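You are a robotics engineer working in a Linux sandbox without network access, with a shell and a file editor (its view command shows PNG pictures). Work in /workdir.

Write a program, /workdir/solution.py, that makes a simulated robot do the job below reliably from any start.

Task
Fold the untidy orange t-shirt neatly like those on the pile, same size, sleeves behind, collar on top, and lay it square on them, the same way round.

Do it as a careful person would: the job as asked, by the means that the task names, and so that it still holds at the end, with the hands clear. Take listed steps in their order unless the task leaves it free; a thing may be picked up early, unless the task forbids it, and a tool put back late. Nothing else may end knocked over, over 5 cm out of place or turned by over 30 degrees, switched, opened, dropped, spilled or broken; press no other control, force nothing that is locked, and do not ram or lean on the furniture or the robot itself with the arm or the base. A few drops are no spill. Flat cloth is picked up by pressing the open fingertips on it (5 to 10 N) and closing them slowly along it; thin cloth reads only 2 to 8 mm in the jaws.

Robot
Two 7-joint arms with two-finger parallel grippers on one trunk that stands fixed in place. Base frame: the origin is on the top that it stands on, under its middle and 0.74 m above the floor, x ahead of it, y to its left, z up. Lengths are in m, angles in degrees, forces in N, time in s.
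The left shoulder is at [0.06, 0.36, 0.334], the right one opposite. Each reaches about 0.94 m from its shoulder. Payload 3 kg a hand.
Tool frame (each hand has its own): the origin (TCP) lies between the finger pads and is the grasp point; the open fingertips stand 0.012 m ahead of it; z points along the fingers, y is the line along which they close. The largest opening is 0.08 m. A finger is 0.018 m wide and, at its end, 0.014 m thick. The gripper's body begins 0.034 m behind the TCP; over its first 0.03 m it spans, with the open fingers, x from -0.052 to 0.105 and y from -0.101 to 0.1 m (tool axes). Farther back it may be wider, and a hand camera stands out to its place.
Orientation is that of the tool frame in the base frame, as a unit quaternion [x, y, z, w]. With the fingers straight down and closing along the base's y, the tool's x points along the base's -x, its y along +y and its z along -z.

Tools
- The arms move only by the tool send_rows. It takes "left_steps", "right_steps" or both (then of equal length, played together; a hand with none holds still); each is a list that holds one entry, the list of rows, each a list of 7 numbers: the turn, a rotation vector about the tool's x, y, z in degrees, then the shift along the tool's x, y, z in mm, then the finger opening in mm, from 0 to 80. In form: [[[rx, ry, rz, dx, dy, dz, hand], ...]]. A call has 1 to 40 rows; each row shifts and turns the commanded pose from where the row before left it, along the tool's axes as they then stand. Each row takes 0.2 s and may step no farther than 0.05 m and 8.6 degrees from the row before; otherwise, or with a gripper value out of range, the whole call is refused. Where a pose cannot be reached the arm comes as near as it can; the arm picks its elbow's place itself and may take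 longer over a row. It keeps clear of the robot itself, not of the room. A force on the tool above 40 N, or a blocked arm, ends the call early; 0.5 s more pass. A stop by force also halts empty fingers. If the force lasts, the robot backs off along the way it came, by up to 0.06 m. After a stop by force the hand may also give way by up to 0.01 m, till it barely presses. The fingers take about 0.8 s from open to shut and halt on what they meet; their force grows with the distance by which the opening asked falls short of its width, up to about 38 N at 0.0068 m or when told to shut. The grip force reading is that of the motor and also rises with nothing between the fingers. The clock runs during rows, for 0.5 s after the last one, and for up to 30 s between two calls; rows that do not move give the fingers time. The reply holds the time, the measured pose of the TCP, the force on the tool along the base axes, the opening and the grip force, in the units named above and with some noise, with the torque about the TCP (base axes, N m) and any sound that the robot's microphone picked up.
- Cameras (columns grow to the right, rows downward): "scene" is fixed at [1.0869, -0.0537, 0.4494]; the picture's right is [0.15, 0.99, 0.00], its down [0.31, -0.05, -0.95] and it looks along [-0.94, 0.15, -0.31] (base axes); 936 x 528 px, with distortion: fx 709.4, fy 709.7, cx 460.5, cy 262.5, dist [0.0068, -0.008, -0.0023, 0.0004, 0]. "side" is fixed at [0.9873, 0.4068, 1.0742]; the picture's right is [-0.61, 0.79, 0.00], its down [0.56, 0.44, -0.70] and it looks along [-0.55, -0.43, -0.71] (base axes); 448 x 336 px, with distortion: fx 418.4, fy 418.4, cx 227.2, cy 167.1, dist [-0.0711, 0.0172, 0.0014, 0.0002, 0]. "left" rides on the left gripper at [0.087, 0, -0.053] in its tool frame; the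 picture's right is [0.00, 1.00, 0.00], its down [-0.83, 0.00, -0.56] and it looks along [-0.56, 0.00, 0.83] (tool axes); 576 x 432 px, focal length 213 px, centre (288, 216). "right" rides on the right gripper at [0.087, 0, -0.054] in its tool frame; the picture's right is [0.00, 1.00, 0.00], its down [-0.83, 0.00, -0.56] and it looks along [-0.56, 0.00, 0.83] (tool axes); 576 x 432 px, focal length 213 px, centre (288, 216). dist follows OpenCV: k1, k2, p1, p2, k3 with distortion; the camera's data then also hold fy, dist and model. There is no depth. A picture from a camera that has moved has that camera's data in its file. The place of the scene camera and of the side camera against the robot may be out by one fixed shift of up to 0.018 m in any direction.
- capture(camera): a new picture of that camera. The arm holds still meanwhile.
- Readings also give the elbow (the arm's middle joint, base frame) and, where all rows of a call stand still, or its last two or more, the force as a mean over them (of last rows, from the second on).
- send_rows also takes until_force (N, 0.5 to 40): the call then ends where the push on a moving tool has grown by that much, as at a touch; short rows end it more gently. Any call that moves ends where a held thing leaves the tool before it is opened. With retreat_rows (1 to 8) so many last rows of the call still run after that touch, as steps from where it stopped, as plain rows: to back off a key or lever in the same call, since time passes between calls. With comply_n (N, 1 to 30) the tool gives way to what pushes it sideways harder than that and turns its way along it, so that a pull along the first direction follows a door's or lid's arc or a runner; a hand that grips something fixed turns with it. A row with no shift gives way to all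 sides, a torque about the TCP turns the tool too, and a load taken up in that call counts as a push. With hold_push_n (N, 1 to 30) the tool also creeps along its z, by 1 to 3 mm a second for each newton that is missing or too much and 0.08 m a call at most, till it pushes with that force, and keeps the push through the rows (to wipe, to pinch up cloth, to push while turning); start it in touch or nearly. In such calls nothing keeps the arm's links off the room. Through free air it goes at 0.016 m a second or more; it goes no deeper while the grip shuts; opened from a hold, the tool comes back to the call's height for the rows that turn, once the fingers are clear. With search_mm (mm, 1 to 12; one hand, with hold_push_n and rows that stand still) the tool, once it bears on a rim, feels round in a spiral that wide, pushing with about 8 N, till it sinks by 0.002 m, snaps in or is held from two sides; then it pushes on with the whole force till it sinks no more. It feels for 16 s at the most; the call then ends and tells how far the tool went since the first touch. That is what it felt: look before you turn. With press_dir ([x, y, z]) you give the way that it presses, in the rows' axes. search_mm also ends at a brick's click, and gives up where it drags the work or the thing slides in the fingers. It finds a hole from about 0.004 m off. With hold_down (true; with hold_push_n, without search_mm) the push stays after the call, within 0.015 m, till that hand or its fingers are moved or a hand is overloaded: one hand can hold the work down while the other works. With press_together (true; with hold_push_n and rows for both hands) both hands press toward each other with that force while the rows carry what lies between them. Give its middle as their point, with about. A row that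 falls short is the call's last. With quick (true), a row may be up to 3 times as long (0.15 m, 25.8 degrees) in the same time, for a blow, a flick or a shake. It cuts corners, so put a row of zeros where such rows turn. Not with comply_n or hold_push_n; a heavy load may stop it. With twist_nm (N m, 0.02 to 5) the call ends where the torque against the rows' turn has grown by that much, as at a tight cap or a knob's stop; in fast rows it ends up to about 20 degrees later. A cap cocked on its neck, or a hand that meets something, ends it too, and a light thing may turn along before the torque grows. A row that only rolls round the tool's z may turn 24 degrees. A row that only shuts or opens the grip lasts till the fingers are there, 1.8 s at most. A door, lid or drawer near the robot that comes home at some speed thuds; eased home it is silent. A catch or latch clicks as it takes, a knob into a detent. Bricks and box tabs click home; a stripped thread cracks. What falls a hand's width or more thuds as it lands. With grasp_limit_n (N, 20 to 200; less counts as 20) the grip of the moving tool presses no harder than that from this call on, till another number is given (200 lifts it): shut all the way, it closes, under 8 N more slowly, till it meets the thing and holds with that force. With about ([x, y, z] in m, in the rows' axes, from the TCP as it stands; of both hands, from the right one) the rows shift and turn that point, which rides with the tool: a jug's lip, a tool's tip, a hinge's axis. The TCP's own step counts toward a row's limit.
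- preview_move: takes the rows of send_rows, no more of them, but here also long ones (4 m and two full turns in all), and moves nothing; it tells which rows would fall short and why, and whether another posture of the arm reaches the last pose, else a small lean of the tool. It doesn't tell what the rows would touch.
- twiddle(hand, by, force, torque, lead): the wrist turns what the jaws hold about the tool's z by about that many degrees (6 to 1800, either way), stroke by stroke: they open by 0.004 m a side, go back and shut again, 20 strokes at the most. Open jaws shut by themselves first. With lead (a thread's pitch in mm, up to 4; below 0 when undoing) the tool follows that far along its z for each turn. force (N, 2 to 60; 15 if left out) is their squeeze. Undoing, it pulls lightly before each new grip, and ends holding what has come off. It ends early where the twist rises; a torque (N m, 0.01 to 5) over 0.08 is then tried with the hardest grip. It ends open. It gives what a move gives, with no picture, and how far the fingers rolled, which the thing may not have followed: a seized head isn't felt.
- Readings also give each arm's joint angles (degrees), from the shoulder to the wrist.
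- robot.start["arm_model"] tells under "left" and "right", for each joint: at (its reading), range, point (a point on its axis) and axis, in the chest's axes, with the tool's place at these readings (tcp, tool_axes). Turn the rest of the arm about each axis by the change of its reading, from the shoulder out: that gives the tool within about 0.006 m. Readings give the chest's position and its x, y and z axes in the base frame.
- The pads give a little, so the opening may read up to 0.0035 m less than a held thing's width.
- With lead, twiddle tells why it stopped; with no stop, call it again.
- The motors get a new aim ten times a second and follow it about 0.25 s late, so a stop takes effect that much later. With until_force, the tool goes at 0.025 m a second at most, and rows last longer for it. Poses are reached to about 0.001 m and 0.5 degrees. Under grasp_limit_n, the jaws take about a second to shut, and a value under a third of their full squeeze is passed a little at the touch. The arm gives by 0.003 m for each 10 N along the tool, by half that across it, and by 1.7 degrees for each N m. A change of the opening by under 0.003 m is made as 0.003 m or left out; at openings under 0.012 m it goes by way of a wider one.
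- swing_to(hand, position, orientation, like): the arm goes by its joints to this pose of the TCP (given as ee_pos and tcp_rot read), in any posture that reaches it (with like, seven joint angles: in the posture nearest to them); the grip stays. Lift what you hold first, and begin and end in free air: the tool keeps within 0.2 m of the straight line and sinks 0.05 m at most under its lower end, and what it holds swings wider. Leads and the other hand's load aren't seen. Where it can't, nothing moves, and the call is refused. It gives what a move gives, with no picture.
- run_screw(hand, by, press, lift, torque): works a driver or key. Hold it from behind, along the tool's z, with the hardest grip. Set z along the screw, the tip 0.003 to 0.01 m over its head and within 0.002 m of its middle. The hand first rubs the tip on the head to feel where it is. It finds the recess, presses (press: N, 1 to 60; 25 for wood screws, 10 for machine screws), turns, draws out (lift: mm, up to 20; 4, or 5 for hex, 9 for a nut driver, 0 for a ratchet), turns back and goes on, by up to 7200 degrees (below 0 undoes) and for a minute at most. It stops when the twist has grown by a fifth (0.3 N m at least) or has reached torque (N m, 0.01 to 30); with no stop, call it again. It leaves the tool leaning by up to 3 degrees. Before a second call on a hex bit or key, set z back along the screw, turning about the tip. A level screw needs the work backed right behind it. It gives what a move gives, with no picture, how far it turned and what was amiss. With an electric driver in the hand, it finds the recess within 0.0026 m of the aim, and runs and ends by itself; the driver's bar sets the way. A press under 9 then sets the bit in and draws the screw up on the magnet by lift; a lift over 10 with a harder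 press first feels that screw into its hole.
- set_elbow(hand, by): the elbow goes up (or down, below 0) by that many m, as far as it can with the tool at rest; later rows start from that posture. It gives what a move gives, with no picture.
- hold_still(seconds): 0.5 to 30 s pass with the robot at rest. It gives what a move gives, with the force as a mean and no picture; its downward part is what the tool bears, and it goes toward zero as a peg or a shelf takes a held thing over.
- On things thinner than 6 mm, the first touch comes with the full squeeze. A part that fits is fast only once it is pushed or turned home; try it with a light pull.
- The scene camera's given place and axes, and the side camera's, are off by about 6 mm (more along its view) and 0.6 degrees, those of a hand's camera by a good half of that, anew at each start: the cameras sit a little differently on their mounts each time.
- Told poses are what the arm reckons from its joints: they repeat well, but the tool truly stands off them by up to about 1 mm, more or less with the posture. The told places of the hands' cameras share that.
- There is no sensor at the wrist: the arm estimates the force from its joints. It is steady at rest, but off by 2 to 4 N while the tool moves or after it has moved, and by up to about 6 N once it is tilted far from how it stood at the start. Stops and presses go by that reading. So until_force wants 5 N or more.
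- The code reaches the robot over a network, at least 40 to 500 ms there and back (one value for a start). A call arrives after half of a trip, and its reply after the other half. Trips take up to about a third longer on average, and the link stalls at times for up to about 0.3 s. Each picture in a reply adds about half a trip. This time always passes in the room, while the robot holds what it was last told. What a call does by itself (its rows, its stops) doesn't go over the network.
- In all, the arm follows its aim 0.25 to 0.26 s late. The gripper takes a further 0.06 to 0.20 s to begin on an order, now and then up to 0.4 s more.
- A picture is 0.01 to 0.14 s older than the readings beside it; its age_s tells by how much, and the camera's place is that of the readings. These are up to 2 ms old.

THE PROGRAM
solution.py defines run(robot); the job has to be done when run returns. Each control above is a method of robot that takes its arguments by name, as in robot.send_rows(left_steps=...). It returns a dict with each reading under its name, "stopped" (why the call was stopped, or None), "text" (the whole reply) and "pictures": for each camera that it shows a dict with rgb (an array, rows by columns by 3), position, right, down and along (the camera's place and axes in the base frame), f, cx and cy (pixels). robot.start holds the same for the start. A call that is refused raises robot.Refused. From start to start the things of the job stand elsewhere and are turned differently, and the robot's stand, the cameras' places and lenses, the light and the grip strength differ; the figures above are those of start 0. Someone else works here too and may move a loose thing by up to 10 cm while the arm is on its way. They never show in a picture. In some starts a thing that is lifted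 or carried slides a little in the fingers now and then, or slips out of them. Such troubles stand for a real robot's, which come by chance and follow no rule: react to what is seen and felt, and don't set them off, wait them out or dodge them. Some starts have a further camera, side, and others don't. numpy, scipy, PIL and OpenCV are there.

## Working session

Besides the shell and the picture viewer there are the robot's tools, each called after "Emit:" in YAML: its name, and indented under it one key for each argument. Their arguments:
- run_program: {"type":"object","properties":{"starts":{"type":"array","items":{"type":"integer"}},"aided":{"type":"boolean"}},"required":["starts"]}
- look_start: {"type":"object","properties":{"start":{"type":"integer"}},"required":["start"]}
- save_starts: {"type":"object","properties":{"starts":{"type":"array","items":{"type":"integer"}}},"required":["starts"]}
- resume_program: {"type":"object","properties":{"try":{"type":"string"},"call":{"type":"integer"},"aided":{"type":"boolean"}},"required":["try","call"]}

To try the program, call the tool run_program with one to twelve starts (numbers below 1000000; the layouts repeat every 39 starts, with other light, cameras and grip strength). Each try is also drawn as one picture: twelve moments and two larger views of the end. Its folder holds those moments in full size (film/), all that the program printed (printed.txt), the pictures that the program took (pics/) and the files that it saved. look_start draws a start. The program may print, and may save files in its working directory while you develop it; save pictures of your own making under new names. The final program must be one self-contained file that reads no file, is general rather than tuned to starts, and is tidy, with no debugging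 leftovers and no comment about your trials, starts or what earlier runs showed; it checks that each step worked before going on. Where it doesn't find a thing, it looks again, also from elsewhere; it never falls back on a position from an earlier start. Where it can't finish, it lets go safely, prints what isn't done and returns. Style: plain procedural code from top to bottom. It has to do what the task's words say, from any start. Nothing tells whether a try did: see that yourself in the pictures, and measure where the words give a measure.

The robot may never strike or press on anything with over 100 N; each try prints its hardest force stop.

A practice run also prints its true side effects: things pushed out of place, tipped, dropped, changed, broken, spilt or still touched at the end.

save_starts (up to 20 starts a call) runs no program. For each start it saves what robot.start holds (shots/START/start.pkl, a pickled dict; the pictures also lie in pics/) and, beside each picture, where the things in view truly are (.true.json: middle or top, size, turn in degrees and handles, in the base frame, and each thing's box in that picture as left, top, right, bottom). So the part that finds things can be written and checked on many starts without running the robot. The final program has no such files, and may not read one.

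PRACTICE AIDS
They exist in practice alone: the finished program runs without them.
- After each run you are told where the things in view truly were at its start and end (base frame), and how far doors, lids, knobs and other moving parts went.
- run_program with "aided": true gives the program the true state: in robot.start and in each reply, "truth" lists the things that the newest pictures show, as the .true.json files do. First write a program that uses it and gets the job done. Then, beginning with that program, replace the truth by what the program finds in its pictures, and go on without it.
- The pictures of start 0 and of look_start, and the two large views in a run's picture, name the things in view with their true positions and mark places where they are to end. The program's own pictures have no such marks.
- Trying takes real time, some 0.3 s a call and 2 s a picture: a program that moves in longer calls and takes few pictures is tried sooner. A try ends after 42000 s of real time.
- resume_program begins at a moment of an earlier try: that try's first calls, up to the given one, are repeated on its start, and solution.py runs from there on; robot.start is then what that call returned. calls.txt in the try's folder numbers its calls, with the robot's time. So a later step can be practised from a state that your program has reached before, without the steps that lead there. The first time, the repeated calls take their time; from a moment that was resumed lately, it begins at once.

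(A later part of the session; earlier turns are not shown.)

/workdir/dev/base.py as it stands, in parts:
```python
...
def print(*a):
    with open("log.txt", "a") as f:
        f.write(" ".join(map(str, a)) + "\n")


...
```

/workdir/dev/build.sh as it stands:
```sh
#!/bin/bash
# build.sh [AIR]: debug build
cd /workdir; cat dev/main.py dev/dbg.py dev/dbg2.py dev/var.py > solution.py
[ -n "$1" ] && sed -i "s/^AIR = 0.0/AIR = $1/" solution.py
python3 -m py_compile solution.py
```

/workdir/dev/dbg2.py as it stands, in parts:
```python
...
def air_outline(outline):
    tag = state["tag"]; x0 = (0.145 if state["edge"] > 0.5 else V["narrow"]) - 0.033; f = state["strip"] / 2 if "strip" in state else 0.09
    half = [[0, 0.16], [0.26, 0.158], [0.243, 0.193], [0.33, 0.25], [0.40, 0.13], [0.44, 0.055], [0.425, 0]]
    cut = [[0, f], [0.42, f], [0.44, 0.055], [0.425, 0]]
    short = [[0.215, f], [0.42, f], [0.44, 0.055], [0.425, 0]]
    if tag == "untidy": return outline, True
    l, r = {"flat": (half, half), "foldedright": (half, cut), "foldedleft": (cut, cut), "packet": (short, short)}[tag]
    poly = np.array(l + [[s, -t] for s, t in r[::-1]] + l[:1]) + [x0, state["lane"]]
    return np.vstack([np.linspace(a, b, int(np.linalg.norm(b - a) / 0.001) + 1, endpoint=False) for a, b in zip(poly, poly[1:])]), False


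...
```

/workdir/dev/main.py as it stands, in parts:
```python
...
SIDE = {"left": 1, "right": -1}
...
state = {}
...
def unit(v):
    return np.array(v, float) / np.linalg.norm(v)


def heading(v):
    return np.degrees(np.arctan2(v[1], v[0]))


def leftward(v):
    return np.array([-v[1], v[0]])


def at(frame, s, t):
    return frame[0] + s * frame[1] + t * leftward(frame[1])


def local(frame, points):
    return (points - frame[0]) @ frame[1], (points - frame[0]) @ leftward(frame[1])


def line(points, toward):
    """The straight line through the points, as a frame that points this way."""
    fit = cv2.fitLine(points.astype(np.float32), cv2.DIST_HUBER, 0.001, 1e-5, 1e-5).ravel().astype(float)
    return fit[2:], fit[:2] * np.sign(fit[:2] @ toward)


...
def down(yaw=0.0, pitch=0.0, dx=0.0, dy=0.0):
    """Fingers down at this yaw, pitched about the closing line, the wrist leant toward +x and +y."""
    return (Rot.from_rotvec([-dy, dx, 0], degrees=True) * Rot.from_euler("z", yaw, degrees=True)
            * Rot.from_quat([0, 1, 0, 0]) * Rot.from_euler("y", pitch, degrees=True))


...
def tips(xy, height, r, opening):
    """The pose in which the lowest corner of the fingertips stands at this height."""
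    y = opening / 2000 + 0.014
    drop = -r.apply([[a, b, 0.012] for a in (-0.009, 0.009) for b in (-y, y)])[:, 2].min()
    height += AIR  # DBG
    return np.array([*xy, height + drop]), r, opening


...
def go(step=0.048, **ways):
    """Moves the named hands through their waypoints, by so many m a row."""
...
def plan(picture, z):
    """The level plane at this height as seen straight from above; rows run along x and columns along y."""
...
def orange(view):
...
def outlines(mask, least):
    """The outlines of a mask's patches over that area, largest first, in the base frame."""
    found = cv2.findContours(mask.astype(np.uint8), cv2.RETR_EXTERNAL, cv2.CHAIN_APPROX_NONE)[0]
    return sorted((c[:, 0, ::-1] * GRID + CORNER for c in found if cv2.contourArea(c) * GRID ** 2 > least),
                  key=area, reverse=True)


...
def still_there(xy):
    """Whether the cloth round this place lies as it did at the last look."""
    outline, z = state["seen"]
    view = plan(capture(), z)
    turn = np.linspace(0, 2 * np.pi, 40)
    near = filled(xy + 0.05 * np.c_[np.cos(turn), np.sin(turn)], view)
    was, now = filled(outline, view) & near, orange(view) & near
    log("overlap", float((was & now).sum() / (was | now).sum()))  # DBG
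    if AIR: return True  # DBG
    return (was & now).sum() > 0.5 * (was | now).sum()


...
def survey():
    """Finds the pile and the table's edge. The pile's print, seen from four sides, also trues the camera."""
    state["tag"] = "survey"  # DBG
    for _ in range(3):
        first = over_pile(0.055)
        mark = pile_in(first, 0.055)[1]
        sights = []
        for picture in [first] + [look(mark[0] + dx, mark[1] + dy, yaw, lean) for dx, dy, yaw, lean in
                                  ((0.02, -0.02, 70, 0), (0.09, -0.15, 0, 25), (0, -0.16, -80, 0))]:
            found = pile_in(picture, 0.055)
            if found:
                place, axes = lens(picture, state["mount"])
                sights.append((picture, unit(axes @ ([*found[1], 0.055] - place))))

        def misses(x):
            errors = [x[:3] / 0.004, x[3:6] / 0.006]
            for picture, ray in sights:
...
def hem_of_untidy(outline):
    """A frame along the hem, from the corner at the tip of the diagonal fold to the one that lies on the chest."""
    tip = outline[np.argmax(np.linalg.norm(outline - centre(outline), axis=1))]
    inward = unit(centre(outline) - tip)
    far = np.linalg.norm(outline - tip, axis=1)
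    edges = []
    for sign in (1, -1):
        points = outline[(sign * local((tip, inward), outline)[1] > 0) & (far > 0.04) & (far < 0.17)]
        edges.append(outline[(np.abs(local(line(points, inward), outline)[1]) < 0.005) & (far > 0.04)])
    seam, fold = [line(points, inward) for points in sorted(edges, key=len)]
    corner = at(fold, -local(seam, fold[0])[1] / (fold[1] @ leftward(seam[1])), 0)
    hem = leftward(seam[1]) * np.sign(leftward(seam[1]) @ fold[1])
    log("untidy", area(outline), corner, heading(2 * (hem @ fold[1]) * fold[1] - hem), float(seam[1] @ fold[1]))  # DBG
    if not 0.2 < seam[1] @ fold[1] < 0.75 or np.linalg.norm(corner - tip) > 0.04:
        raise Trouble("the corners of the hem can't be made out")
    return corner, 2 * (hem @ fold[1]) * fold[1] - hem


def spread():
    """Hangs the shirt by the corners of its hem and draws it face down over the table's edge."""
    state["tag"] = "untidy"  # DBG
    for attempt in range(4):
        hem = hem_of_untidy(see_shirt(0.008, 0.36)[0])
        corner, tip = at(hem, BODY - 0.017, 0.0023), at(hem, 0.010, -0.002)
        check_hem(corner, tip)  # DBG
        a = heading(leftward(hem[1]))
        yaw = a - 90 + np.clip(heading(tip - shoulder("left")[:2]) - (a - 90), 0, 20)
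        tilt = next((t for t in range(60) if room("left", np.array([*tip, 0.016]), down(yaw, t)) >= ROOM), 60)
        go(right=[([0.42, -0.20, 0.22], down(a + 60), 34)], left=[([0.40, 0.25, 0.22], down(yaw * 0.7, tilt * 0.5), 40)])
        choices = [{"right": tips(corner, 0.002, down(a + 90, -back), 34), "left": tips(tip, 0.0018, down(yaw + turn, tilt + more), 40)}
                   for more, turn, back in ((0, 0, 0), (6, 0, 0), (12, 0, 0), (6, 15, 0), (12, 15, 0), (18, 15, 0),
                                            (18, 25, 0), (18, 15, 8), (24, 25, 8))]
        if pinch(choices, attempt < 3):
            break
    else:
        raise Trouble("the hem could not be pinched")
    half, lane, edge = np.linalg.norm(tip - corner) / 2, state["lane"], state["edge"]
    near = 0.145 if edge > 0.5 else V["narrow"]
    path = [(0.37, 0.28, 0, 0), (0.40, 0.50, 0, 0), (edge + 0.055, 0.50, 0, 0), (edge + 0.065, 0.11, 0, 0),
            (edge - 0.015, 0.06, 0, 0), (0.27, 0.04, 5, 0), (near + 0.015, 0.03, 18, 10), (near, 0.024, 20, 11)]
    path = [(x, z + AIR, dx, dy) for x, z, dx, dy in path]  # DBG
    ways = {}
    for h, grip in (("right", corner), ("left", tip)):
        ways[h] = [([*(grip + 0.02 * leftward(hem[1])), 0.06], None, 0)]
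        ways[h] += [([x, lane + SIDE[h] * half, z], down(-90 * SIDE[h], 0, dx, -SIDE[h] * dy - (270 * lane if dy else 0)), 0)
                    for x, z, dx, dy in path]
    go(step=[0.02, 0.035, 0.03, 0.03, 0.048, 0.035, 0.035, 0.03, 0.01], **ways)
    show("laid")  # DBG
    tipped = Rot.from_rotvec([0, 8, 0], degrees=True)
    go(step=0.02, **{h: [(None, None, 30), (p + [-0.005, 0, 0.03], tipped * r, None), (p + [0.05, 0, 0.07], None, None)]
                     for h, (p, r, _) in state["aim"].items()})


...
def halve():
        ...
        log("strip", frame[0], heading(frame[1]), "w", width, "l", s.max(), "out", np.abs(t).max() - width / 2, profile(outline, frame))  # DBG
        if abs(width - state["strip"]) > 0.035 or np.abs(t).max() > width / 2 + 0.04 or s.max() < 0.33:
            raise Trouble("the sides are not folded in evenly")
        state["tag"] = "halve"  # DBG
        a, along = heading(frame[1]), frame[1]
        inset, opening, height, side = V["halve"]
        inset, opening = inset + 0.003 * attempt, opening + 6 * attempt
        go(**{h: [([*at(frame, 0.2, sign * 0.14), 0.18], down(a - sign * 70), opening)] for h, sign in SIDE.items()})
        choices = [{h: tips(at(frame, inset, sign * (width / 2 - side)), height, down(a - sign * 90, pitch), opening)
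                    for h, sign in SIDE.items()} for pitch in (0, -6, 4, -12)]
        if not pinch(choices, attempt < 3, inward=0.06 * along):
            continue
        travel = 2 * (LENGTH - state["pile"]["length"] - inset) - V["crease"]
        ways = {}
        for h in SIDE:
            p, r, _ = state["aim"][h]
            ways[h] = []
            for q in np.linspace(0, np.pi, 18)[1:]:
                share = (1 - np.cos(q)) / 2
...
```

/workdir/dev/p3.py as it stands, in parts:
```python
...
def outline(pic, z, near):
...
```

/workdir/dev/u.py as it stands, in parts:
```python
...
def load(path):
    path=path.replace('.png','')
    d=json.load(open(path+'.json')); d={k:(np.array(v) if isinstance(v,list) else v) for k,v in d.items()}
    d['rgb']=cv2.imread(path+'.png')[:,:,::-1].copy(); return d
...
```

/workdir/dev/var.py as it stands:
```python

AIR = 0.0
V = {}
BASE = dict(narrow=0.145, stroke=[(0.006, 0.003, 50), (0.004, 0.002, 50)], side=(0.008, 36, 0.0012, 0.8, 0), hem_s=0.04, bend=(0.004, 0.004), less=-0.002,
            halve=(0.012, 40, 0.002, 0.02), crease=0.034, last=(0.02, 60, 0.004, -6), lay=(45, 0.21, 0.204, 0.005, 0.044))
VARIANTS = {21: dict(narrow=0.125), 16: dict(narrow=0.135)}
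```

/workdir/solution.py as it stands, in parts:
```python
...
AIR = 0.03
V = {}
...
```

View /workdir/v/a.png

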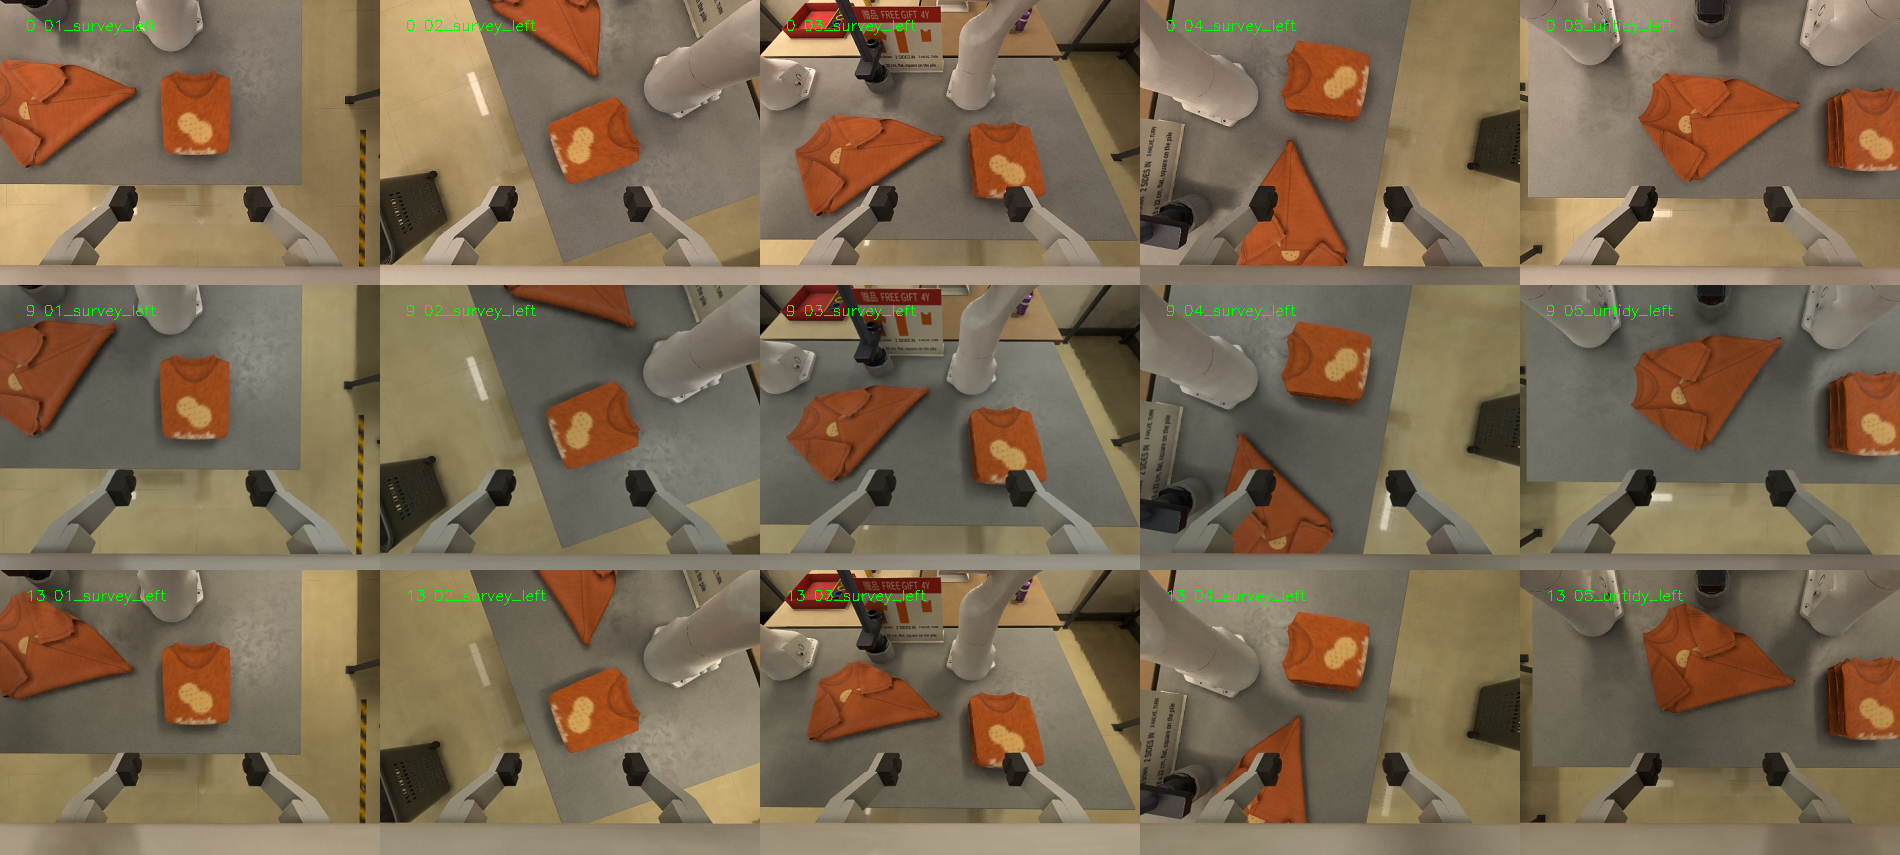

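```bash
cd /workdir; python3 - <<'EOF'
s=open('dev/main.py').read()
s=s.replace('(0.09, -0.15, 0, 25)','(0.14, -0.04, 0, 25)')
old=s[s.index('    edges = []\n'):s.index('    corner = at(fold, -local')]
s=s.replace(old,'''    sides = [(sign * local((tip, inward), outline)[1] > 0) & (far > 0.04) for sign in (1, -1)]
    sides.sort(key=lambda side: np.sum(np.abs(local(line(outline[side & (far < 0.17)], inward), outline)[1]) < 0.005))
    seam, fold = line(outline[sides[0] & (far < 0.17)], inward), line(outline[sides[1] & (far < 0.33)], inward)
''')
old=s[s.index('    half, lane, edge = '):s.index('    go(step=[0.02, 0.035, 0.03')]
s=s.replace(old,'''    half, edge = np.linalg.norm(tip - corner) / 2, state["edge"]
    near = 0.145 if edge > 0.5 else V["narrow"]
    lane = np.array([near, 0]), unit([0.44 - near, state["lane"]])
    path = [(0.37, 0.28, 0, 0), (0.40, 0.50, 0, 0), (edge + 0.055, 0.50, 0, 0), (edge + 0.065, 0.11, 0, 0),
            (edge - 0.015, 0.06, 0, 0), (0.27, 0.04, 5, 0), (near + 0.015, 0.03, 18, 10), (near, 0.024, 20, 11)]
    path = [(x, z + AIR, dx, dy) for x, z, dx, dy in path]  # DBG
    ways = {}
    for h, grip in (("right", corner), ("left", tip)):
        ways[h] = [([*(grip + 0.02 * leftward(hem[1])), 0.06], None, 0)]
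        ways[h] += [([*at(lane, (x - near) / lane[1][0], SIDE[h] * half), z],
                     down(heading(lane[1]) - 90 * SIDE[h], 0, dx, -SIDE[h] * dy), 0) for x, z, dx, dy in path]
''')
s=s.replace('''        choices = [{h: tips(at(frame, inset, sign * (width / 2 - side)), height, down(a - sign * 90, pitch), opening)
                    for h, sign in SIDE.items()} for pitch in (0, -6, 4, -12)]
''','''        choices = [{h: tips(at(frame, inset + deeper, sign * (width / 2 - side)), height, down(a - sign * 90, pitch, lean), opening)
                    for h, sign in SIDE.items()} for deeper, pitch, lean in ((0, 0, 0), (0, -6, 3), (0.006, -6, 5), (0.012, -10, 8))]
''')
s=s.replace('''log("overlap", float((was & now).sum() / (was | now).sum()))''','''log("overlap", float((was & now).sum() / max(1, (was | now).sum())))''')
open('dev/main.py','w').write(s)
s=open('dev/dbg2.py').read()
s=s.replace('''    poly = np.array(l + [[s, -t] for s, t in r[::-1]] + l[:1]) + [x0, state["lane"]]''','''    fr = np.array([x0 + 0.033, 0]), unit([0.44 - x0 - 0.033, state["lane"]])
    poly = np.array([at(fr, s - 0.033, t) for s, t in l + [[s, -t] for s, t in r[::-1]] + l[:1]])''')
open('dev/dbg2.py','w').write(s)
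EOF
dev/build.sh; cat > dev/t5.py <<'EOF'
import sys;sys.path.insert(0,'/workdir/dev')
from u import *
import re
exec(open('/workdir/solution.py').read())
def log(*a): pass
np.set_printoptions(suppress=True,linewidth=200)
rows=[]
for d in sorted(glob.glob('/workdir/runs/%s*'%sys.argv[1])):
    state['mount']=np.array(eval(re.search(r'mount (\[.*?\])',open(d+'/log.txt').read()).group(1)))[:6]
    p=load(glob.glob(d+'/s05*.png')[0]); v=plan(p,0.008); c=outlines(orange(v),0.06)[0]; H=np.array([t for t in p['truth'] if t['name']=='orange t-shirt'][0]['own_corners'])[:,:2]
    f=hem_of_untidy(c); u=unit(H[1]-H[0]); n=np.array([u[1],-u[0]])
    rows.append(1000*np.r_[local(f,H[0]+0.015*u+0.014*n),local(f,H[1]-0.014*u+0.005*n)]); print(d[-7:],np.round(rows[-1],1))
print(np.mean(rows,0).round(2));print(np.std(rows,0).round(2))
EOF
python3 dev/t5.py 012
```

```text
_start0 [303.3  -4.6  10.2  -5.3]
start13 [297.4  -6.1   4.8  -4. ]
start16 [299.   -8.    5.6  -4.2]
start18 [303.6  -3.1  10.8  -1.2]
start21 [301.1  -6.3   8.4  -3.9]
start22 [300.6  -4.    7.5  -2.6]
start35 [300.8  -5.4   7.8  -5.1]
_start9 [303.8  -4.4  10.6  -5.3]
[301.21  -5.25   8.21  -3.95]
[2.14 1.45 2.1  1.31]
```

```bash
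cd /workdir; sed -i 's/corner, tip = at(hem, BODY - 0.017, 0.0023), at(hem, 0.010, -0.002)/corner, tip = at(hem, BODY - 0.019, -0.005), at(hem, 0.008, -0.004)/' dev/main.py
python3 - <<'EOF'
s=open('/workdir/dev/var.py').read()
s=s[:s.index('VARIANTS')]+'''B = [(0.004, 0.002, 50), (0.004, 0.002, 50)]
C = [(0.008, 0.004, 50), (0.006, 0.002, 50)]
D = [(0.006, 0.003, 24), (0.004, 0.002, 24)]
VARIANTS = {0: {}, 1: dict(stroke=B, last=(0.015, 45, 0.004, -7)), 2: dict(stroke=C, side=(0.006, 30, 0.001, 0.8, 0)), 4: dict(stroke=D, last=(0.018, 55, 0.006, 0)),
    13: dict(side=(0.008, 36, 0.0012, 0.9, 0), last=(0.022, 70, 0.004, -5)), 16: dict(narrow=0.145), 18: dict(stroke=C), 21: dict(narrow=0.125),
    22: dict(stroke=B, side=(0.006, 30, 0.001, 0.8, 0), last=(0.015, 45, 0.004, -7)), 27: dict(stroke=D, side=(0.008, 36, 0.0012, 0.7, 0)), 35: dict(stroke=C, last=(0.018, 55, 0.006, 0)), 38: dict(stroke=B)}
'''
open('/workdir/dev/var.py','w').write(s)
EOF
dev/build.sh; cp solution.py keep/sol_013.py
```

```text
(no output)
```

Emit:
run_program:
  starts: [0,1,2,4,13,16,18,21,22,27,35,38]
  aided: true

```text
start 0: the program ran to its end; ended at 174 s after 83 calls; force stops 0; side effects: none; picture: runs/013_start0/film.png
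truly, at the start (base frame, m): orange t-shirt middle [0.304, -0.005, 0.006], its own corners (two of the hem, then the upper outer ends) [[0.279, -0.062, 0.013], [0.243, 0.258, 0.013], [0.282, -0.024, 0.017], [0.384, -0.023, 0.021]], the middle of its top edge [0.242, -0.182, 0.002], 60% lying open; folded orange t-shirt middle [0.323, 0.432, 0.052], turned 90.0 degrees; folded orange t-shirt middle [0.31, 0.433, 0.031], turned 91.0 degrees; folded orange t-shirt middle [0.319, 0.43, 0.01], turned 89.0 degrees
truly, at the end (base frame, m): orange t-shirt middle [0.365, 0.428, 0.079], its own corners (two of the hem, then the upper outer ends) [[0.239, 0.372, 0.079], [0.251, 0.451, 0.083], [0.353, 0.388, 0.077], [0.36, 0.491, 0.078]], the middle of its top edge [0.256, 0.416, 0.098], 24% lying open; folded orange t-shirt middle [0.323, 0.432, 0.052], turned 90.0 degrees; folded orange t-shirt middle [0.31, 0.433, 0.031], turned 91.0 degrees; folded orange t-shirt middle [0.319, 0.43, 0.01], turned 89.0 degrees
The shirt lies folded on the pile.

start 1: the program ran to its end; ended at 156 s after 77 calls; force stops 0; side effects: none; picture: runs/013_start1/film.png
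truly, at the start (base frame, m): orange t-shirt middle [0.314, -0.012, 0.006], its own corners (two of the hem, then the upper outer ends) [[0.293, -0.071, 0.013], [0.231, 0.245, 0.013], [0.293, -0.032, 0.017], [0.395, -0.023, 0.021]], the middle of its top edge [0.266, -0.193, 0.002], 60% lying open; folded orange t-shirt middle [0.323, 0.432, 0.052], turned 90.0 degrees; folded orange t-shirt middle [0.31, 0.433, 0.031], turned 91.0 degrees; folded orange t-shirt middle [0.319, 0.43, 0.01], turned 89.0 degrees
truly, at the end (base frame, m): orange t-shirt middle [0.352, 0.431, 0.08], its own corners (two of the hem, then the upper outer ends) [[0.235, 0.374, 0.077], [0.251, 0.45, 0.089], [0.34, 0.394, 0.078], [0.342, 0.487, 0.082]], the middle of its top edge [0.24, 0.433, 0.099], 24% lying open; folded orange t-shirt middle [0.323, 0.432, 0.052], turned 90.0 degrees; folded orange t-shirt middle [0.31, 0.433, 0.031], turned 91.0 degrees; folded orange t-shirt middle [0.319, 0.43, 0.01], turned 89.0 degrees
The shirt lies folded on the pile.

start 2: the program ran to its end; ended at 194 s after 87 calls; force stops 0; side effects: none; picture: runs/013_start2/film.png
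truly, at the start (base frame, m): orange t-shirt middle [0.229, -0.015, 0.006], its own corners (two of the hem, then the upper outer ends) [[0.19, -0.063, 0.013], [0.24, 0.255, 0.013], [0.203, -0.027, 0.017], [0.302, -0.053, 0.021]], the middle of its top edge [0.122, -0.169, 0.002], 60% lying open; folded orange t-shirt middle [0.323, 0.432, 0.052], turned 90.0 degrees; folded orange t-shirt middle [0.31, 0.433, 0.031], turned 91.0 degrees; folded orange t-shirt middle [0.319, 0.43, 0.01], turned 89.0 degrees
truly, at the end (base frame, m): orange t-shirt middle [0.351, 0.435, 0.081], its own corners (two of the hem, then the upper outer ends) [[0.242, 0.406, 0.088], [0.233, 0.481, 0.082], [0.351, 0.378, 0.075], [0.343, 0.484, 0.084]], the middle of its top edge [0.238, 0.444, 0.092], 24% lying open; folded orange t-shirt middle [0.321, 0.432, 0.052], turned 91.0 degrees; folded orange t-shirt middle [0.31, 0.433, 0.031], turned 91.0 degrees; folded orange t-shirt middle [0.319, 0.43, 0.01], turned 89.0 degrees
The shirt lies folded on the pile.

start 4: the program ran to its end; ended at 186 s after 93 calls; force stops 0; side effects: none; picture: runs/013_start4/film.png
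truly, at the start (base frame, m): orange t-shirt middle [0.321, -0.04, 0.006], its own corners (two of the hem, then the upper outer ends) [[0.3, -0.099, 0.013], [0.237, 0.217, 0.013], [0.3, -0.061, 0.017], [0.402, -0.051, 0.021]], the middle of its top edge [0.274, -0.222, 0.002], 60% lying open; folded orange t-shirt middle [0.323, 0.432, 0.052], turned 90.0 degrees; folded orange t-shirt middle [0.31, 0.433, 0.031], turned 91.0 degrees; folded orange t-shirt middle [0.319, 0.43, 0.01], turned 89.0 degrees
truly, at the end (base frame, m): orange t-shirt middle [0.367, 0.436, 0.079], its own corners (two of the hem, then the upper outer ends) [[0.232, 0.379, 0.082], [0.249, 0.472, 0.079], [0.332, 0.491, 0.074], [0.362, 0.489, 0.081]], the middle of its top edge [0.267, 0.423, 0.089], 24% lying open; folded orange t-shirt middle [0.323, 0.432, 0.052], turned 90.0 degrees; folded orange t-shirt middle [0.31, 0.433, 0.031], turned 91.0 degrees; folded orange t-shirt middle [0.319, 0.43, 0.01], turned 89.0 degrees
The shirt lies folded on the pile.

start 13: the program ran to its end; ended at 177 s after 87 calls; force stops 0; side effects: none; picture: runs/013_start13/film.png
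truly, at the start (base frame, m): orange t-shirt middle [0.221, -0.02, 0.006], its own corners (two of the hem, then the upper outer ends) [[0.176, -0.062, 0.013], [0.268, 0.246, 0.013], [0.194, -0.028, 0.017], [0.288, -0.067, 0.021]], the middle of its top edge [0.095, -0.158, 0.002], 60% lying open; folded orange t-shirt middle [0.323, 0.432, 0.052], turned 90.0 degrees; folded orange t-shirt middle [0.31, 0.433, 0.031], turned 91.0 degrees; folded orange t-shirt middle [0.319, 0.43, 0.01], turned 89.0 degrees
truly, at the end (base frame, m): orange t-shirt middle [0.359, 0.431, 0.079], its own corners (two of the hem, then the upper outer ends) [[0.24, 0.411, 0.073], [0.232, 0.47, 0.072], [0.368, 0.381, 0.072], [0.354, 0.476, 0.075]], the middle of its top edge [0.253, 0.417, 0.097], 24% lying open; folded orange t-shirt middle [0.321, 0.431, 0.052], turned 91.0 degrees; folded orange t-shirt middle [0.31, 0.433, 0.031], turned 91.0 degrees; folded orange t-shirt middle [0.318, 0.43, 0.01], turned 89.0 degrees
The shirt lies folded on the pile.

start 16: the program ran to its end; ended at 41 s after 22 calls; force stops 0; side effects: none; picture: runs/013_start16/film.png
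truly, at the start (base frame, m): orange t-shirt middle [0.239, 0.05, 0.006], its own corners (two of the hem, then the upper outer ends) [[0.203, -0.001, 0.013], [0.232, 0.32, 0.013], [0.214, 0.036, 0.017], [0.315, 0.017, 0.021]], the middle of its top edge [0.144, -0.111, 0.002], 60% lying open; folded orange t-shirt middle [0.273, 0.482, 0.052], turned 90.0 degrees; folded orange t-shirt middle [0.26, 0.483, 0.031], turned 91.0 degrees; folded orange t-shirt middle [0.269, 0.48, 0.01], turned 89.0 degrees
truly, at the end (base frame, m): orange t-shirt middle [0.218, -0.099, 0.012], its own corners (two of the hem, then the upper outer ends) [[0.127, -0.16, 0.011], [0.121, 0.15, 0.007], [0.374, -0.089, 0.004], [0.24, -0.134, 0.036]], the middle of its top edge [0.254, -0.144, 0.008], 37% lying open
Not done: the shirt does not lie open and face down

start 18: the program ran to its end; ended at 159 s after 83 calls; force stops 0; side effects: none; picture: runs/013_start18/film.png
truly, at the start (base frame, m): orange t-shirt middle [0.305, -0.117, 0.006], its own corners (two of the hem, then the upper outer ends) [[0.292, -0.178, 0.013], [0.187, 0.126, 0.013], [0.287, -0.14, 0.017], [0.387, -0.117, 0.021]], the middle of its top edge [0.283, -0.303, 0.002], 60% lying open; folded orange t-shirt middle [0.323, 0.332, 0.052], turned 90.0 degrees; folded orange t-shirt middle [0.31, 0.333, 0.031], turned 91.0 degrees
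truly, at the end (base frame, m): orange t-shirt middle [0.364, 0.333, 0.079], its own corners (two of the hem, then the upper outer ends) [[0.234, 0.301, 0.079], [0.253, 0.367, 0.078], [0.345, 0.31, 0.078], [0.377, 0.387, 0.076]], the middle of its top edge [0.257, 0.334, 0.095], 24% lying open; folded orange t-shirt middle [0.323, 0.332, 0.052], turned 90.0 degrees; folded orange t-shirt middle [0.31, 0.333, 0.031], turned 91.0 degrees; folded orange t-shirt middle [0.319, 0.33, 0.01], turned 89.0 degrees
The shirt lies folded on the pile.

start 21: the program ran to its end; ended at 21 s after 20 calls; force stops 0; side effects: none; picture: runs/013_start21/film.png
truly, at the start (base frame, m): orange t-shirt middle [0.225, 0.024, 0.006], its own corners (two of the hem, then the upper outer ends) [[0.222, -0.038, 0.013], [0.073, 0.247, 0.013], [0.211, -0.001, 0.017], [0.306, 0.037, 0.021]], the middle of its top edge [0.231, -0.163, 0.002], 60% lying open; folded orange t-shirt middle [0.273, 0.482, 0.052], turned 90.0 degrees; folded orange t-shirt middle [0.26, 0.483, 0.031], turned 91.0 degrees; folded orange t-shirt middle [0.269, 0.48, 0.01], turned 89.0 degrees
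truly, at the end (base frame, m): orange t-shirt middle [0.225, 0.024, 0.006], its own corners (two of the hem, then the upper outer ends) [[0.222, -0.038, 0.013], [0.073, 0.247, 0.013], [0.211, -0.001, 0.017], [0.306, 0.037, 0.021]], the middle of its top edge [0.231, -0.163, 0.002], 60% lying open; folded orange t-shirt middle [0.273, 0.482, 0.052], turned 90.0 degrees; folded orange t-shirt middle [0.26, 0.483, 0.031], turned 91.0 degrees; folded orange t-shirt middle [0.269, 0.48, 0.01], turned 89.0 degrees
Not done: the cloth is out of reach

start 22: the program ran to its end; ended at 199 s after 87 calls; force stops 0; side effects: none; picture: runs/013_start22/film.png
truly, at the start (base frame, m): orange t-shirt middle [0.275, -0.073, 0.006], its own corners (two of the hem, then the upper outer ends) [[0.265, -0.134, 0.013], [0.148, 0.166, 0.013], [0.258, -0.096, 0.017], [0.357, -0.069, 0.021]], the middle of its top edge [0.261, -0.26, 0.002], 60% lying open; folded orange t-shirt middle [0.323, 0.382, 0.052], turned 90.0 degrees; folded orange t-shirt middle [0.31, 0.383, 0.031], turned 91.0 degrees; folded orange t-shirt middle [0.319, 0.38, 0.01], turned 89.0 degrees
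truly, at the end (base frame, m): orange t-shirt middle [0.354, 0.366, 0.082], its own corners (two of the hem, then the upper outer ends) [[0.254, 0.335, 0.093], [0.254, 0.386, 0.089], [0.35, 0.316, 0.072], [0.349, 0.422, 0.082]], the middle of its top edge [0.256, 0.384, 0.111], 22% lying open; folded orange t-shirt middle [0.325, 0.374, 0.052], turned 87.0 degrees; folded orange t-shirt middle [0.314, 0.38, 0.031], turned 88.0 degrees; folded orange t-shirt middle [0.321, 0.376, 0.01], turned 85.0 degrees
The shirt lies folded on the pile.

start 27: the program ran to its end; ended at 205 s after 87 calls; force stops 0; side effects: none; picture: runs/013_start27/film.png
truly, at the start (base frame, m): orange t-shirt middle [0.266, 0.005, 0.006], its own corners (two of the hem, then the upper outer ends) [[0.252, -0.055, 0.013], [0.157, 0.252, 0.013], [0.248, -0.017, 0.017], [0.349, 0.003, 0.021]], the middle of its top edge [0.238, -0.18, 0.002], 60% lying open; folded orange t-shirt middle [0.323, 0.432, 0.052], turned 90.0 degrees; folded orange t-shirt middle [0.31, 0.433, 0.031], turned 91.0 degrees; folded orange t-shirt middle [0.319, 0.43, 0.01], turned 89.0 degrees
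truly, at the end (base frame, m): orange t-shirt middle [0.37, 0.432, 0.079], its own corners (two of the hem, then the upper outer ends) [[0.247, 0.386, 0.082], [0.251, 0.455, 0.083], [0.372, 0.387, 0.077], [0.367, 0.462, 0.078]], the middle of its top edge [0.261, 0.437, 0.093], 23% lying open; folded orange t-shirt middle [0.323, 0.432, 0.052], turned 90.0 degrees; folded orange t-shirt middle [0.31, 0.433, 0.031], turned 91.0 degrees; folded orange t-shirt middle [0.319, 0.43, 0.01], turned 89.0 degrees
The shirt lies folded on the pile.

start 35: the program ran to its end; ended at 173 s after 88 calls; force stops 0; side effects: none; picture: runs/013_start35/film.png
truly, at the start (base frame, m): orange t-shirt middle [0.22, -0.003, 0.006], its own corners (two of the hem, then the upper outer ends) [[0.205, -0.063, 0.013], [0.115, 0.246, 0.013], [0.201, -0.024, 0.017], [0.302, -0.006, 0.021]], the middle of its top edge [0.189, -0.187, 0.002], 61% lying open; folded orange t-shirt middle [0.323, 0.432, 0.052], turned 90.0 degrees; folded orange t-shirt middle [0.31, 0.433, 0.031], turned 91.0 degrees; folded orange t-shirt middle [0.319, 0.43, 0.01], turned 89.0 degrees
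truly, at the end (base frame, m): orange t-shirt middle [0.363, 0.433, 0.079], its own corners (two of the hem, then the upper outer ends) [[0.236, 0.378, 0.075], [0.249, 0.443, 0.08], [0.348, 0.393, 0.088], [0.363, 0.475, 0.076]], the middle of its top edge [0.255, 0.431, 0.082], 24% lying open; folded orange t-shirt middle [0.323, 0.432, 0.052], turned 90.0 degrees; folded orange t-shirt middle [0.31, 0.433, 0.031], turned 91.0 degrees; folded orange t-shirt middle [0.319, 0.43, 0.01], turned 89.0 degrees
The shirt lies folded on the pile.

start 38: the program ran to its end; ended at 175 s after 87 calls; force stops 0; side effects: none; picture: runs/013_start38/film.png
truly, at the start (base frame, m): orange t-shirt middle [0.215, 0.008, 0.006], its own corners (two of the hem, then the upper outer ends) [[0.179, -0.042, 0.013], [0.211, 0.278, 0.013], [0.19, -0.005, 0.017], [0.29, -0.026, 0.021]], the middle of its top edge [0.118, -0.152, 0.002], 60% lying open; folded orange t-shirt middle [0.323, 0.432, 0.052], turned 90.0 degrees; folded orange t-shirt middle [0.31, 0.433, 0.031], turned 91.0 degrees; folded orange t-shirt middle [0.319, 0.43, 0.01], turned 89.0 degrees
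truly, at the end (base frame, m): orange t-shirt middle [0.375, 0.431, 0.077], its own corners (two of the hem, then the upper outer ends) [[0.243, 0.375, 0.08], [0.26, 0.454, 0.095], [0.375, 0.39, 0.071], [0.388, 0.467, 0.075]], the middle of its top edge [0.272, 0.422, 0.09], 24% lying open; folded orange t-shirt middle [0.323, 0.432, 0.052], turned 90.0 degrees; folded orange t-shirt middle [0.31, 0.433, 0.031], turned 91.0 degrees; folded orange t-shirt middle [0.319, 0.43, 0.01], turned 89.0 degrees
The shirt lies folded on the pile.
```

```bash
cd /workdir; cp -r runs/013_* keep/; rm -rf keep/013*/pics; python3 dev/s.py 013 - 'done_left' 5 380 0.16 0.52 0.24 0.58 0.08; cp v/a.png v/b.png; python3 dev/s.py 013 - 'flat_left' 6 320 0.05 0.58 -0.3 0.3 0.003; for d in runs/013_*; do echo "== ${d#*start} $(head -1 $d/log.txt | grep -o "'stroke.*'side" | cut -c11-60)"; grep -hE "^(hem error|flat|half|strip|packet|final|PINCH|FOLD)" $d/log.txt | cut -c1-200; done
```

```text
10
21
== 0 [(0.006, 0.003, 50), (0.004, 0.002, 50)], 'side
hem error u,n [[2.0, -0.4], [1.9, 1.7]]
flat [0.1215, -0.0062] 1.25 w 0.3173 l 0.4368 False [0.358, 0.2107] [0.3309, 0.244]
flat [0.1221, -0.0061] 1.0 w 0.3175 l 0.4359 False [0.3245, 0.2546] [0.3312, 0.2444]
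half [0.122, 0.0238] 1.5 2.9656 w 0.2458 rough 0.0023
strip [0.1171, -0.0071] 2.5 w 0.1796 l 0.4391 out 0.0023 [[-88, 89], [-90, 90], [-92, 89], [-90, 91], [-89, 90], [-89, 89], [-89, 89], [-87, 87], [-86, 85]]
packet [0.3461, -0.0015] 4.5 w 0.1804 l 0.2194 out 0.001 [[-88, 91], [-91, 90], [-90, 90], [-91, 87]]
final 0.0755 s -0.034 -0.009 t -0.0044 0.0016 mark [0.0328, 0.007]
== 1 [(0.004, 0.002, 50), (0.004, 0.002, 50)], 'side
hem error u,n [[3.2, -2.1], [3.1, -0.7]]
flat [0.1176, -0.013] 1.75 w 0.319 l 0.4392 False [0.3228, 0.254] [0.334, 0.2439]
half [0.1134, 0.0175] 1.25 3.2098 w 0.2507 rough 0.0036
strip [0.1104, -0.0159] 2.5 w 0.1788 l 0.44 out 0.0024 [[-86, 88], [-89, 88], [-90, 91], [-90, 91], [-90, 90], [-88, 88], [-88, 88], [-87, 88], [-84, 85]]
packet [0.3455, -0.0071] 4.5 w 0.1808 l 0.211 out 0.0021 [[-91, 91], [-90, 91], [-89, 90], [-87, 90]]
final 0.0762 s -0.0161 -0.0056 t -0.0006 -0.0029 mark [0.0505, 0.0002]
== 13 [(0.006, 0.003, 50), (0.004, 0.002, 50)], 'side
hem error u,n [[-1.7, 0.4], [-1.4, -1.6]]
flat [0.1137, -0.0064] 3.25 w 0.3177 l 0.4384 False [0.3611, 0.2084] [0.3564, 0.2025]
flat [0.1133, -0.0066] 3.25 w 0.3194 l 0.4339 False [0.3299, 0.2525] [0.318, 0.261]
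half [0.1084, 0.0243] 3.5 4.5922 w 0.2399 rough 0.0031
strip [0.1046, -0.0036] 4.75 w 0.1799 l 0.4368 out 0.0019 [[-87, 87], [-89, 91], [-90, 90], [-91, 89], [-91, 90], [-90, 90], [-90, 90], [-88, 89], [-87, 79]]
packet [0.3406, 0.0074] 8.0 w 0.1825 l 0.2138 out 0.0016 [[-92, 92], [-91, 91], [-91, 89], [-90, 85]]
final 0.0753 s -0.0275 -0.0079 t -0.0035 0.0034 mark [0.0352, 0.0097]
== 16 [(0.006, 0.003, 50), (0.004, 0.002, 50)], 'side
hem error u,n [[-2.1, 3.7], [-2.6, 0.5]]
flat [0.0818, 0.0058] -30.0 w 0.1585 l 0.3013 False [0.2618, 0.157] [0.2876, 0.0762]
== 18 [(0.008, 0.004, 50), (0.006, 0.002, 50)], 'side
hem error u,n [[1.1, -1.6], [1.4, -1.4]]
flat [0.1102, -0.0073] -6.25 w 0.3193 l 0.4389 False [0.3537, 0.2003] [0.3277, 0.2485]
flat [0.1108, -0.0069] -6.5 w 0.3198 l 0.439 False [0.321, 0.2534] [0.3281, 0.2497]
half [0.1133, 0.0222] -6.0 -4.8766 w 0.2464 rough 0.004
strip [0.1056, -0.0089] -4.75 w 0.1796 l 0.4398 out 0.0017 [[-86, 90], [-89, 89], [-90, 89], [-89, 90], [-90, 91], [-90, 90], [-90, 88], [-89, 87], [-88, 81]]
packet [0.3374, -0.0242] -5.75 w 0.179 l 0.2133 out 0.004 [[-92, 91], [-89, 89], [-88, 88], [-84, 86]]
final 0.0752 s -0.0275 -0.008 t -0.0016 0.0039 mark [0.0359, 0.0055]
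== 2 [(0.008, 0.004, 50), (0.006, 0.002, 50)], 'side
hem error u,n [[-0.7, -0.5], [-0.7, -0.1]]
flat [0.1135, -0.0078] 2.75 w 0.3183 l 0.4388 False [0.3569, 0.2096] [0.3424, 0.2196]
flat [0.1131, -0.0078] 2.75 w 0.3186 l 0.4383 False [0.3313, 0.2503] [0.3126, 0.2571]
half [0.1099, 0.0226] 2.5 3.658 w 0.2487 rough 0.003
strip [0.1061, -0.0105] 3.5 w 0.18 l 0.4421 out 0.0025 [[-90, 87], [-90, 90], [-90, 91], [-91, 91], [-91, 90], [-89, 89], [-88, 88], [-88, 89], [-86, 86]]
packet [0.3349, 0.002] 1.75 w 0.1841 l 0.2152 out 0.0012 [[-91, 92], [-93, 92], [-90, 91], [-86, 91]]
final 0.0762 s -0.0232 -0.009 t -0.0048 0.0009 mark [0.0501, -0.0055]
== 21 [(0.006, 0.003, 50), (0.004, 0.002, 50)], 'side
hem error u,n [[0.5, 1.5], [0.7, -0.3]]
== 22 [(0.004, 0.002, 50), (0.004, 0.002, 50)], 'side
hem error u,n [[-1.6, 0.2], [-1.8, -1.5]]
flat [0.117, -0.009] 1.75 w 0.3129 l 0.4339 False [0.3601, 0.1971] [0.3447, 0.2146]
flat [0.1166, -0.0082] 1.75 w 0.3166 l 0.4293 False [0.3299, 0.252] [0.3145, 0.2587]
half [0.1137, 0.0228] 1.5 2.761 w 0.248 rough 0.003
strip [0.1096, -0.0092] 2.25 w 0.1793 l 0.4337 out 0.0024 [[-88, 86], [-89, 90], [-89, 89], [-91, 89], [-91, 90], [-89, 90], [-89, 89], [-88, 88], [-86, 77]]
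packet [0.3385, -0.0022] 2.0 w 0.1808 l 0.2133 out 0.0031 [[-93, 91], [-90, 90], [-91, 90], [-90, 84]]
final 0.0762 s -0.0108 -0.0101 t -0.0014 0.0052 mark [0.0498, 0.0055]
== 27 [(0.006, 0.003, 24), (0.004, 0.002, 24)], 'side
hem error u,n [[-0.2, 1.9], [0.2, 1.4]]
flat [0.1226, -0.0047] -1.0 w 0.3144 l 0.4304 False [0.3502, 0.2102] [0.3468, 0.2128]
flat [0.1228, -0.0035] -1.75 w 0.3157 l 0.4239 False [0.3181, 0.2529] [0.3094, 0.2621]
half [0.119, 0.023] 0.0 -0.5821 w 0.244 rough 0.0016
strip [0.1105, -0.0084] 0.5 w 0.1768 l 0.435 out 0.0024 [[-90, 88], [-88, 88], [-88, 89], [-89, 88], [-88, 88], [-88, 87], [-87, 85], [-85, 84], [-82, 80]]
packet [0.349, -0.0042] -1.0 w 0.1804 l 0.2083 out 0.0009 [[-89, 88], [-90, 90], [-90, 90], [-87, 88]]
final 0.0759 s -0.0319 -0.01 t -0.0055 -0.0044 mark [0.0304, -0.0026]
== 35 [(0.008, 0.004, 50), (0.006, 0.002, 50)], 'side
hem error u,n [[0.3, 1.5], [0.3, 1.1]]
flat [0.1168, -0.0081] 1.0 w 0.3116 l 0.4394 False [0.3617, 0.2082] [0.3538, 0.201]
flat [0.119, -0.0054] 0.75 w 0.3176 l 0.4348 False [0.3267, 0.2519] [0.3293, 0.2521]
half [0.1162, 0.0239] 1.5 2.4777 w 0.2414 rough 0.0039
strip [0.113, -0.0042] 1.75 w 0.1749 l 0.4375 out 0.0014 [[-88, 87], [-87, 87], [-86, 86], [-88, 87], [-88, 88], [-87, 87], [-87, 88], [-87, 88], [-86, 85]]
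packet [0.3413, 0.0041] 1.0 w 0.1805 l 0.2175 out 0.003 [[-89, 91], [-90, 88], [-91, 91], [-86, 89]]
final 0.0765 s -0.0239 -0.009 t -0.0078 -0.0046 mark [0.0366, -0.0004]
== 38 [(0.004, 0.002, 50), (0.004, 0.002, 50)], 'side
hem error u,n [[-1.4, 1.3], [-1.2, -0.7]]
flat [0.12, -0.003] 0.0 w 0.314 l 0.433 False [0.355, 0.201] [0.348, 0.21]
flat [0.119, -0.0035] 0.0 w 0.317 l 0.426 False [0.319, 0.2565] [0.313, 0.2575]
half [0.119, 0.0239] 1.25 1.8552 w 0.2436 rough 0.002
strip [0.1128, -0.0058] 2.5 w 0.177 l 0.4325 out 0.0013 [[-86, 89], [-89, 89], [-89, 87], [-88, 88], [-88, 89], [-89, 89], [-87, 87], [-86, 84], [-80, 76]]
packet [0.3481, 0.0065] 3.5 w 0.1759 l 0.2034 out 0.0029 [[-89, 89], [-88, 87], [-87, 88], [-88, 86]]
final 0.0736 s -0.0331 -0.01 t -0.0014 -0.0008 mark [0.0195, 0.0065]
== 4 [(0.006, 0.003, 24), (0.004, 0.002, 24)], 'side
hem error u,n [[1.4, -2.3], [1.2, 0.5]]
flat [0.1203, -0.0087] 1.5 w 0.3173 l 0.4354 False [0.3593, 0.2087] [0.3513, 0.2086]
flat [0.121, -0.0065] 0.0 w 0.317 l 0.431 False [0.334, 0.2395] [0.346, 0.2045]
flat [0.122, -0.0027] 1.75 w 0.317 l 0.4288 False [0.3286, 0.2464] [0.356, 0.192]
half [0.1204, 0.0277] 2.25 3.4083 w 0.2444 rough 0.0021
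strip [0.1164, -0.0019] 3.75 w 0.178 l 0.4323 out 0.0026 [[-89, 90], [-90, 88], [-91, 88], [-89, 90], [-88, 91], [-89, 89], [-90, 89], [-90, 87], [-88, 71]]
packet [0.354, 0.0105] 2.25 w 0.1772 l 0.2065 out 0.0033 [[-90, 89], [-89, 88], [-89, 90], [-82, 91]]
final 0.0755 s -0.0274 -0.009 t -0.008 0.0001 mark [0.0272, 0.0069]
```

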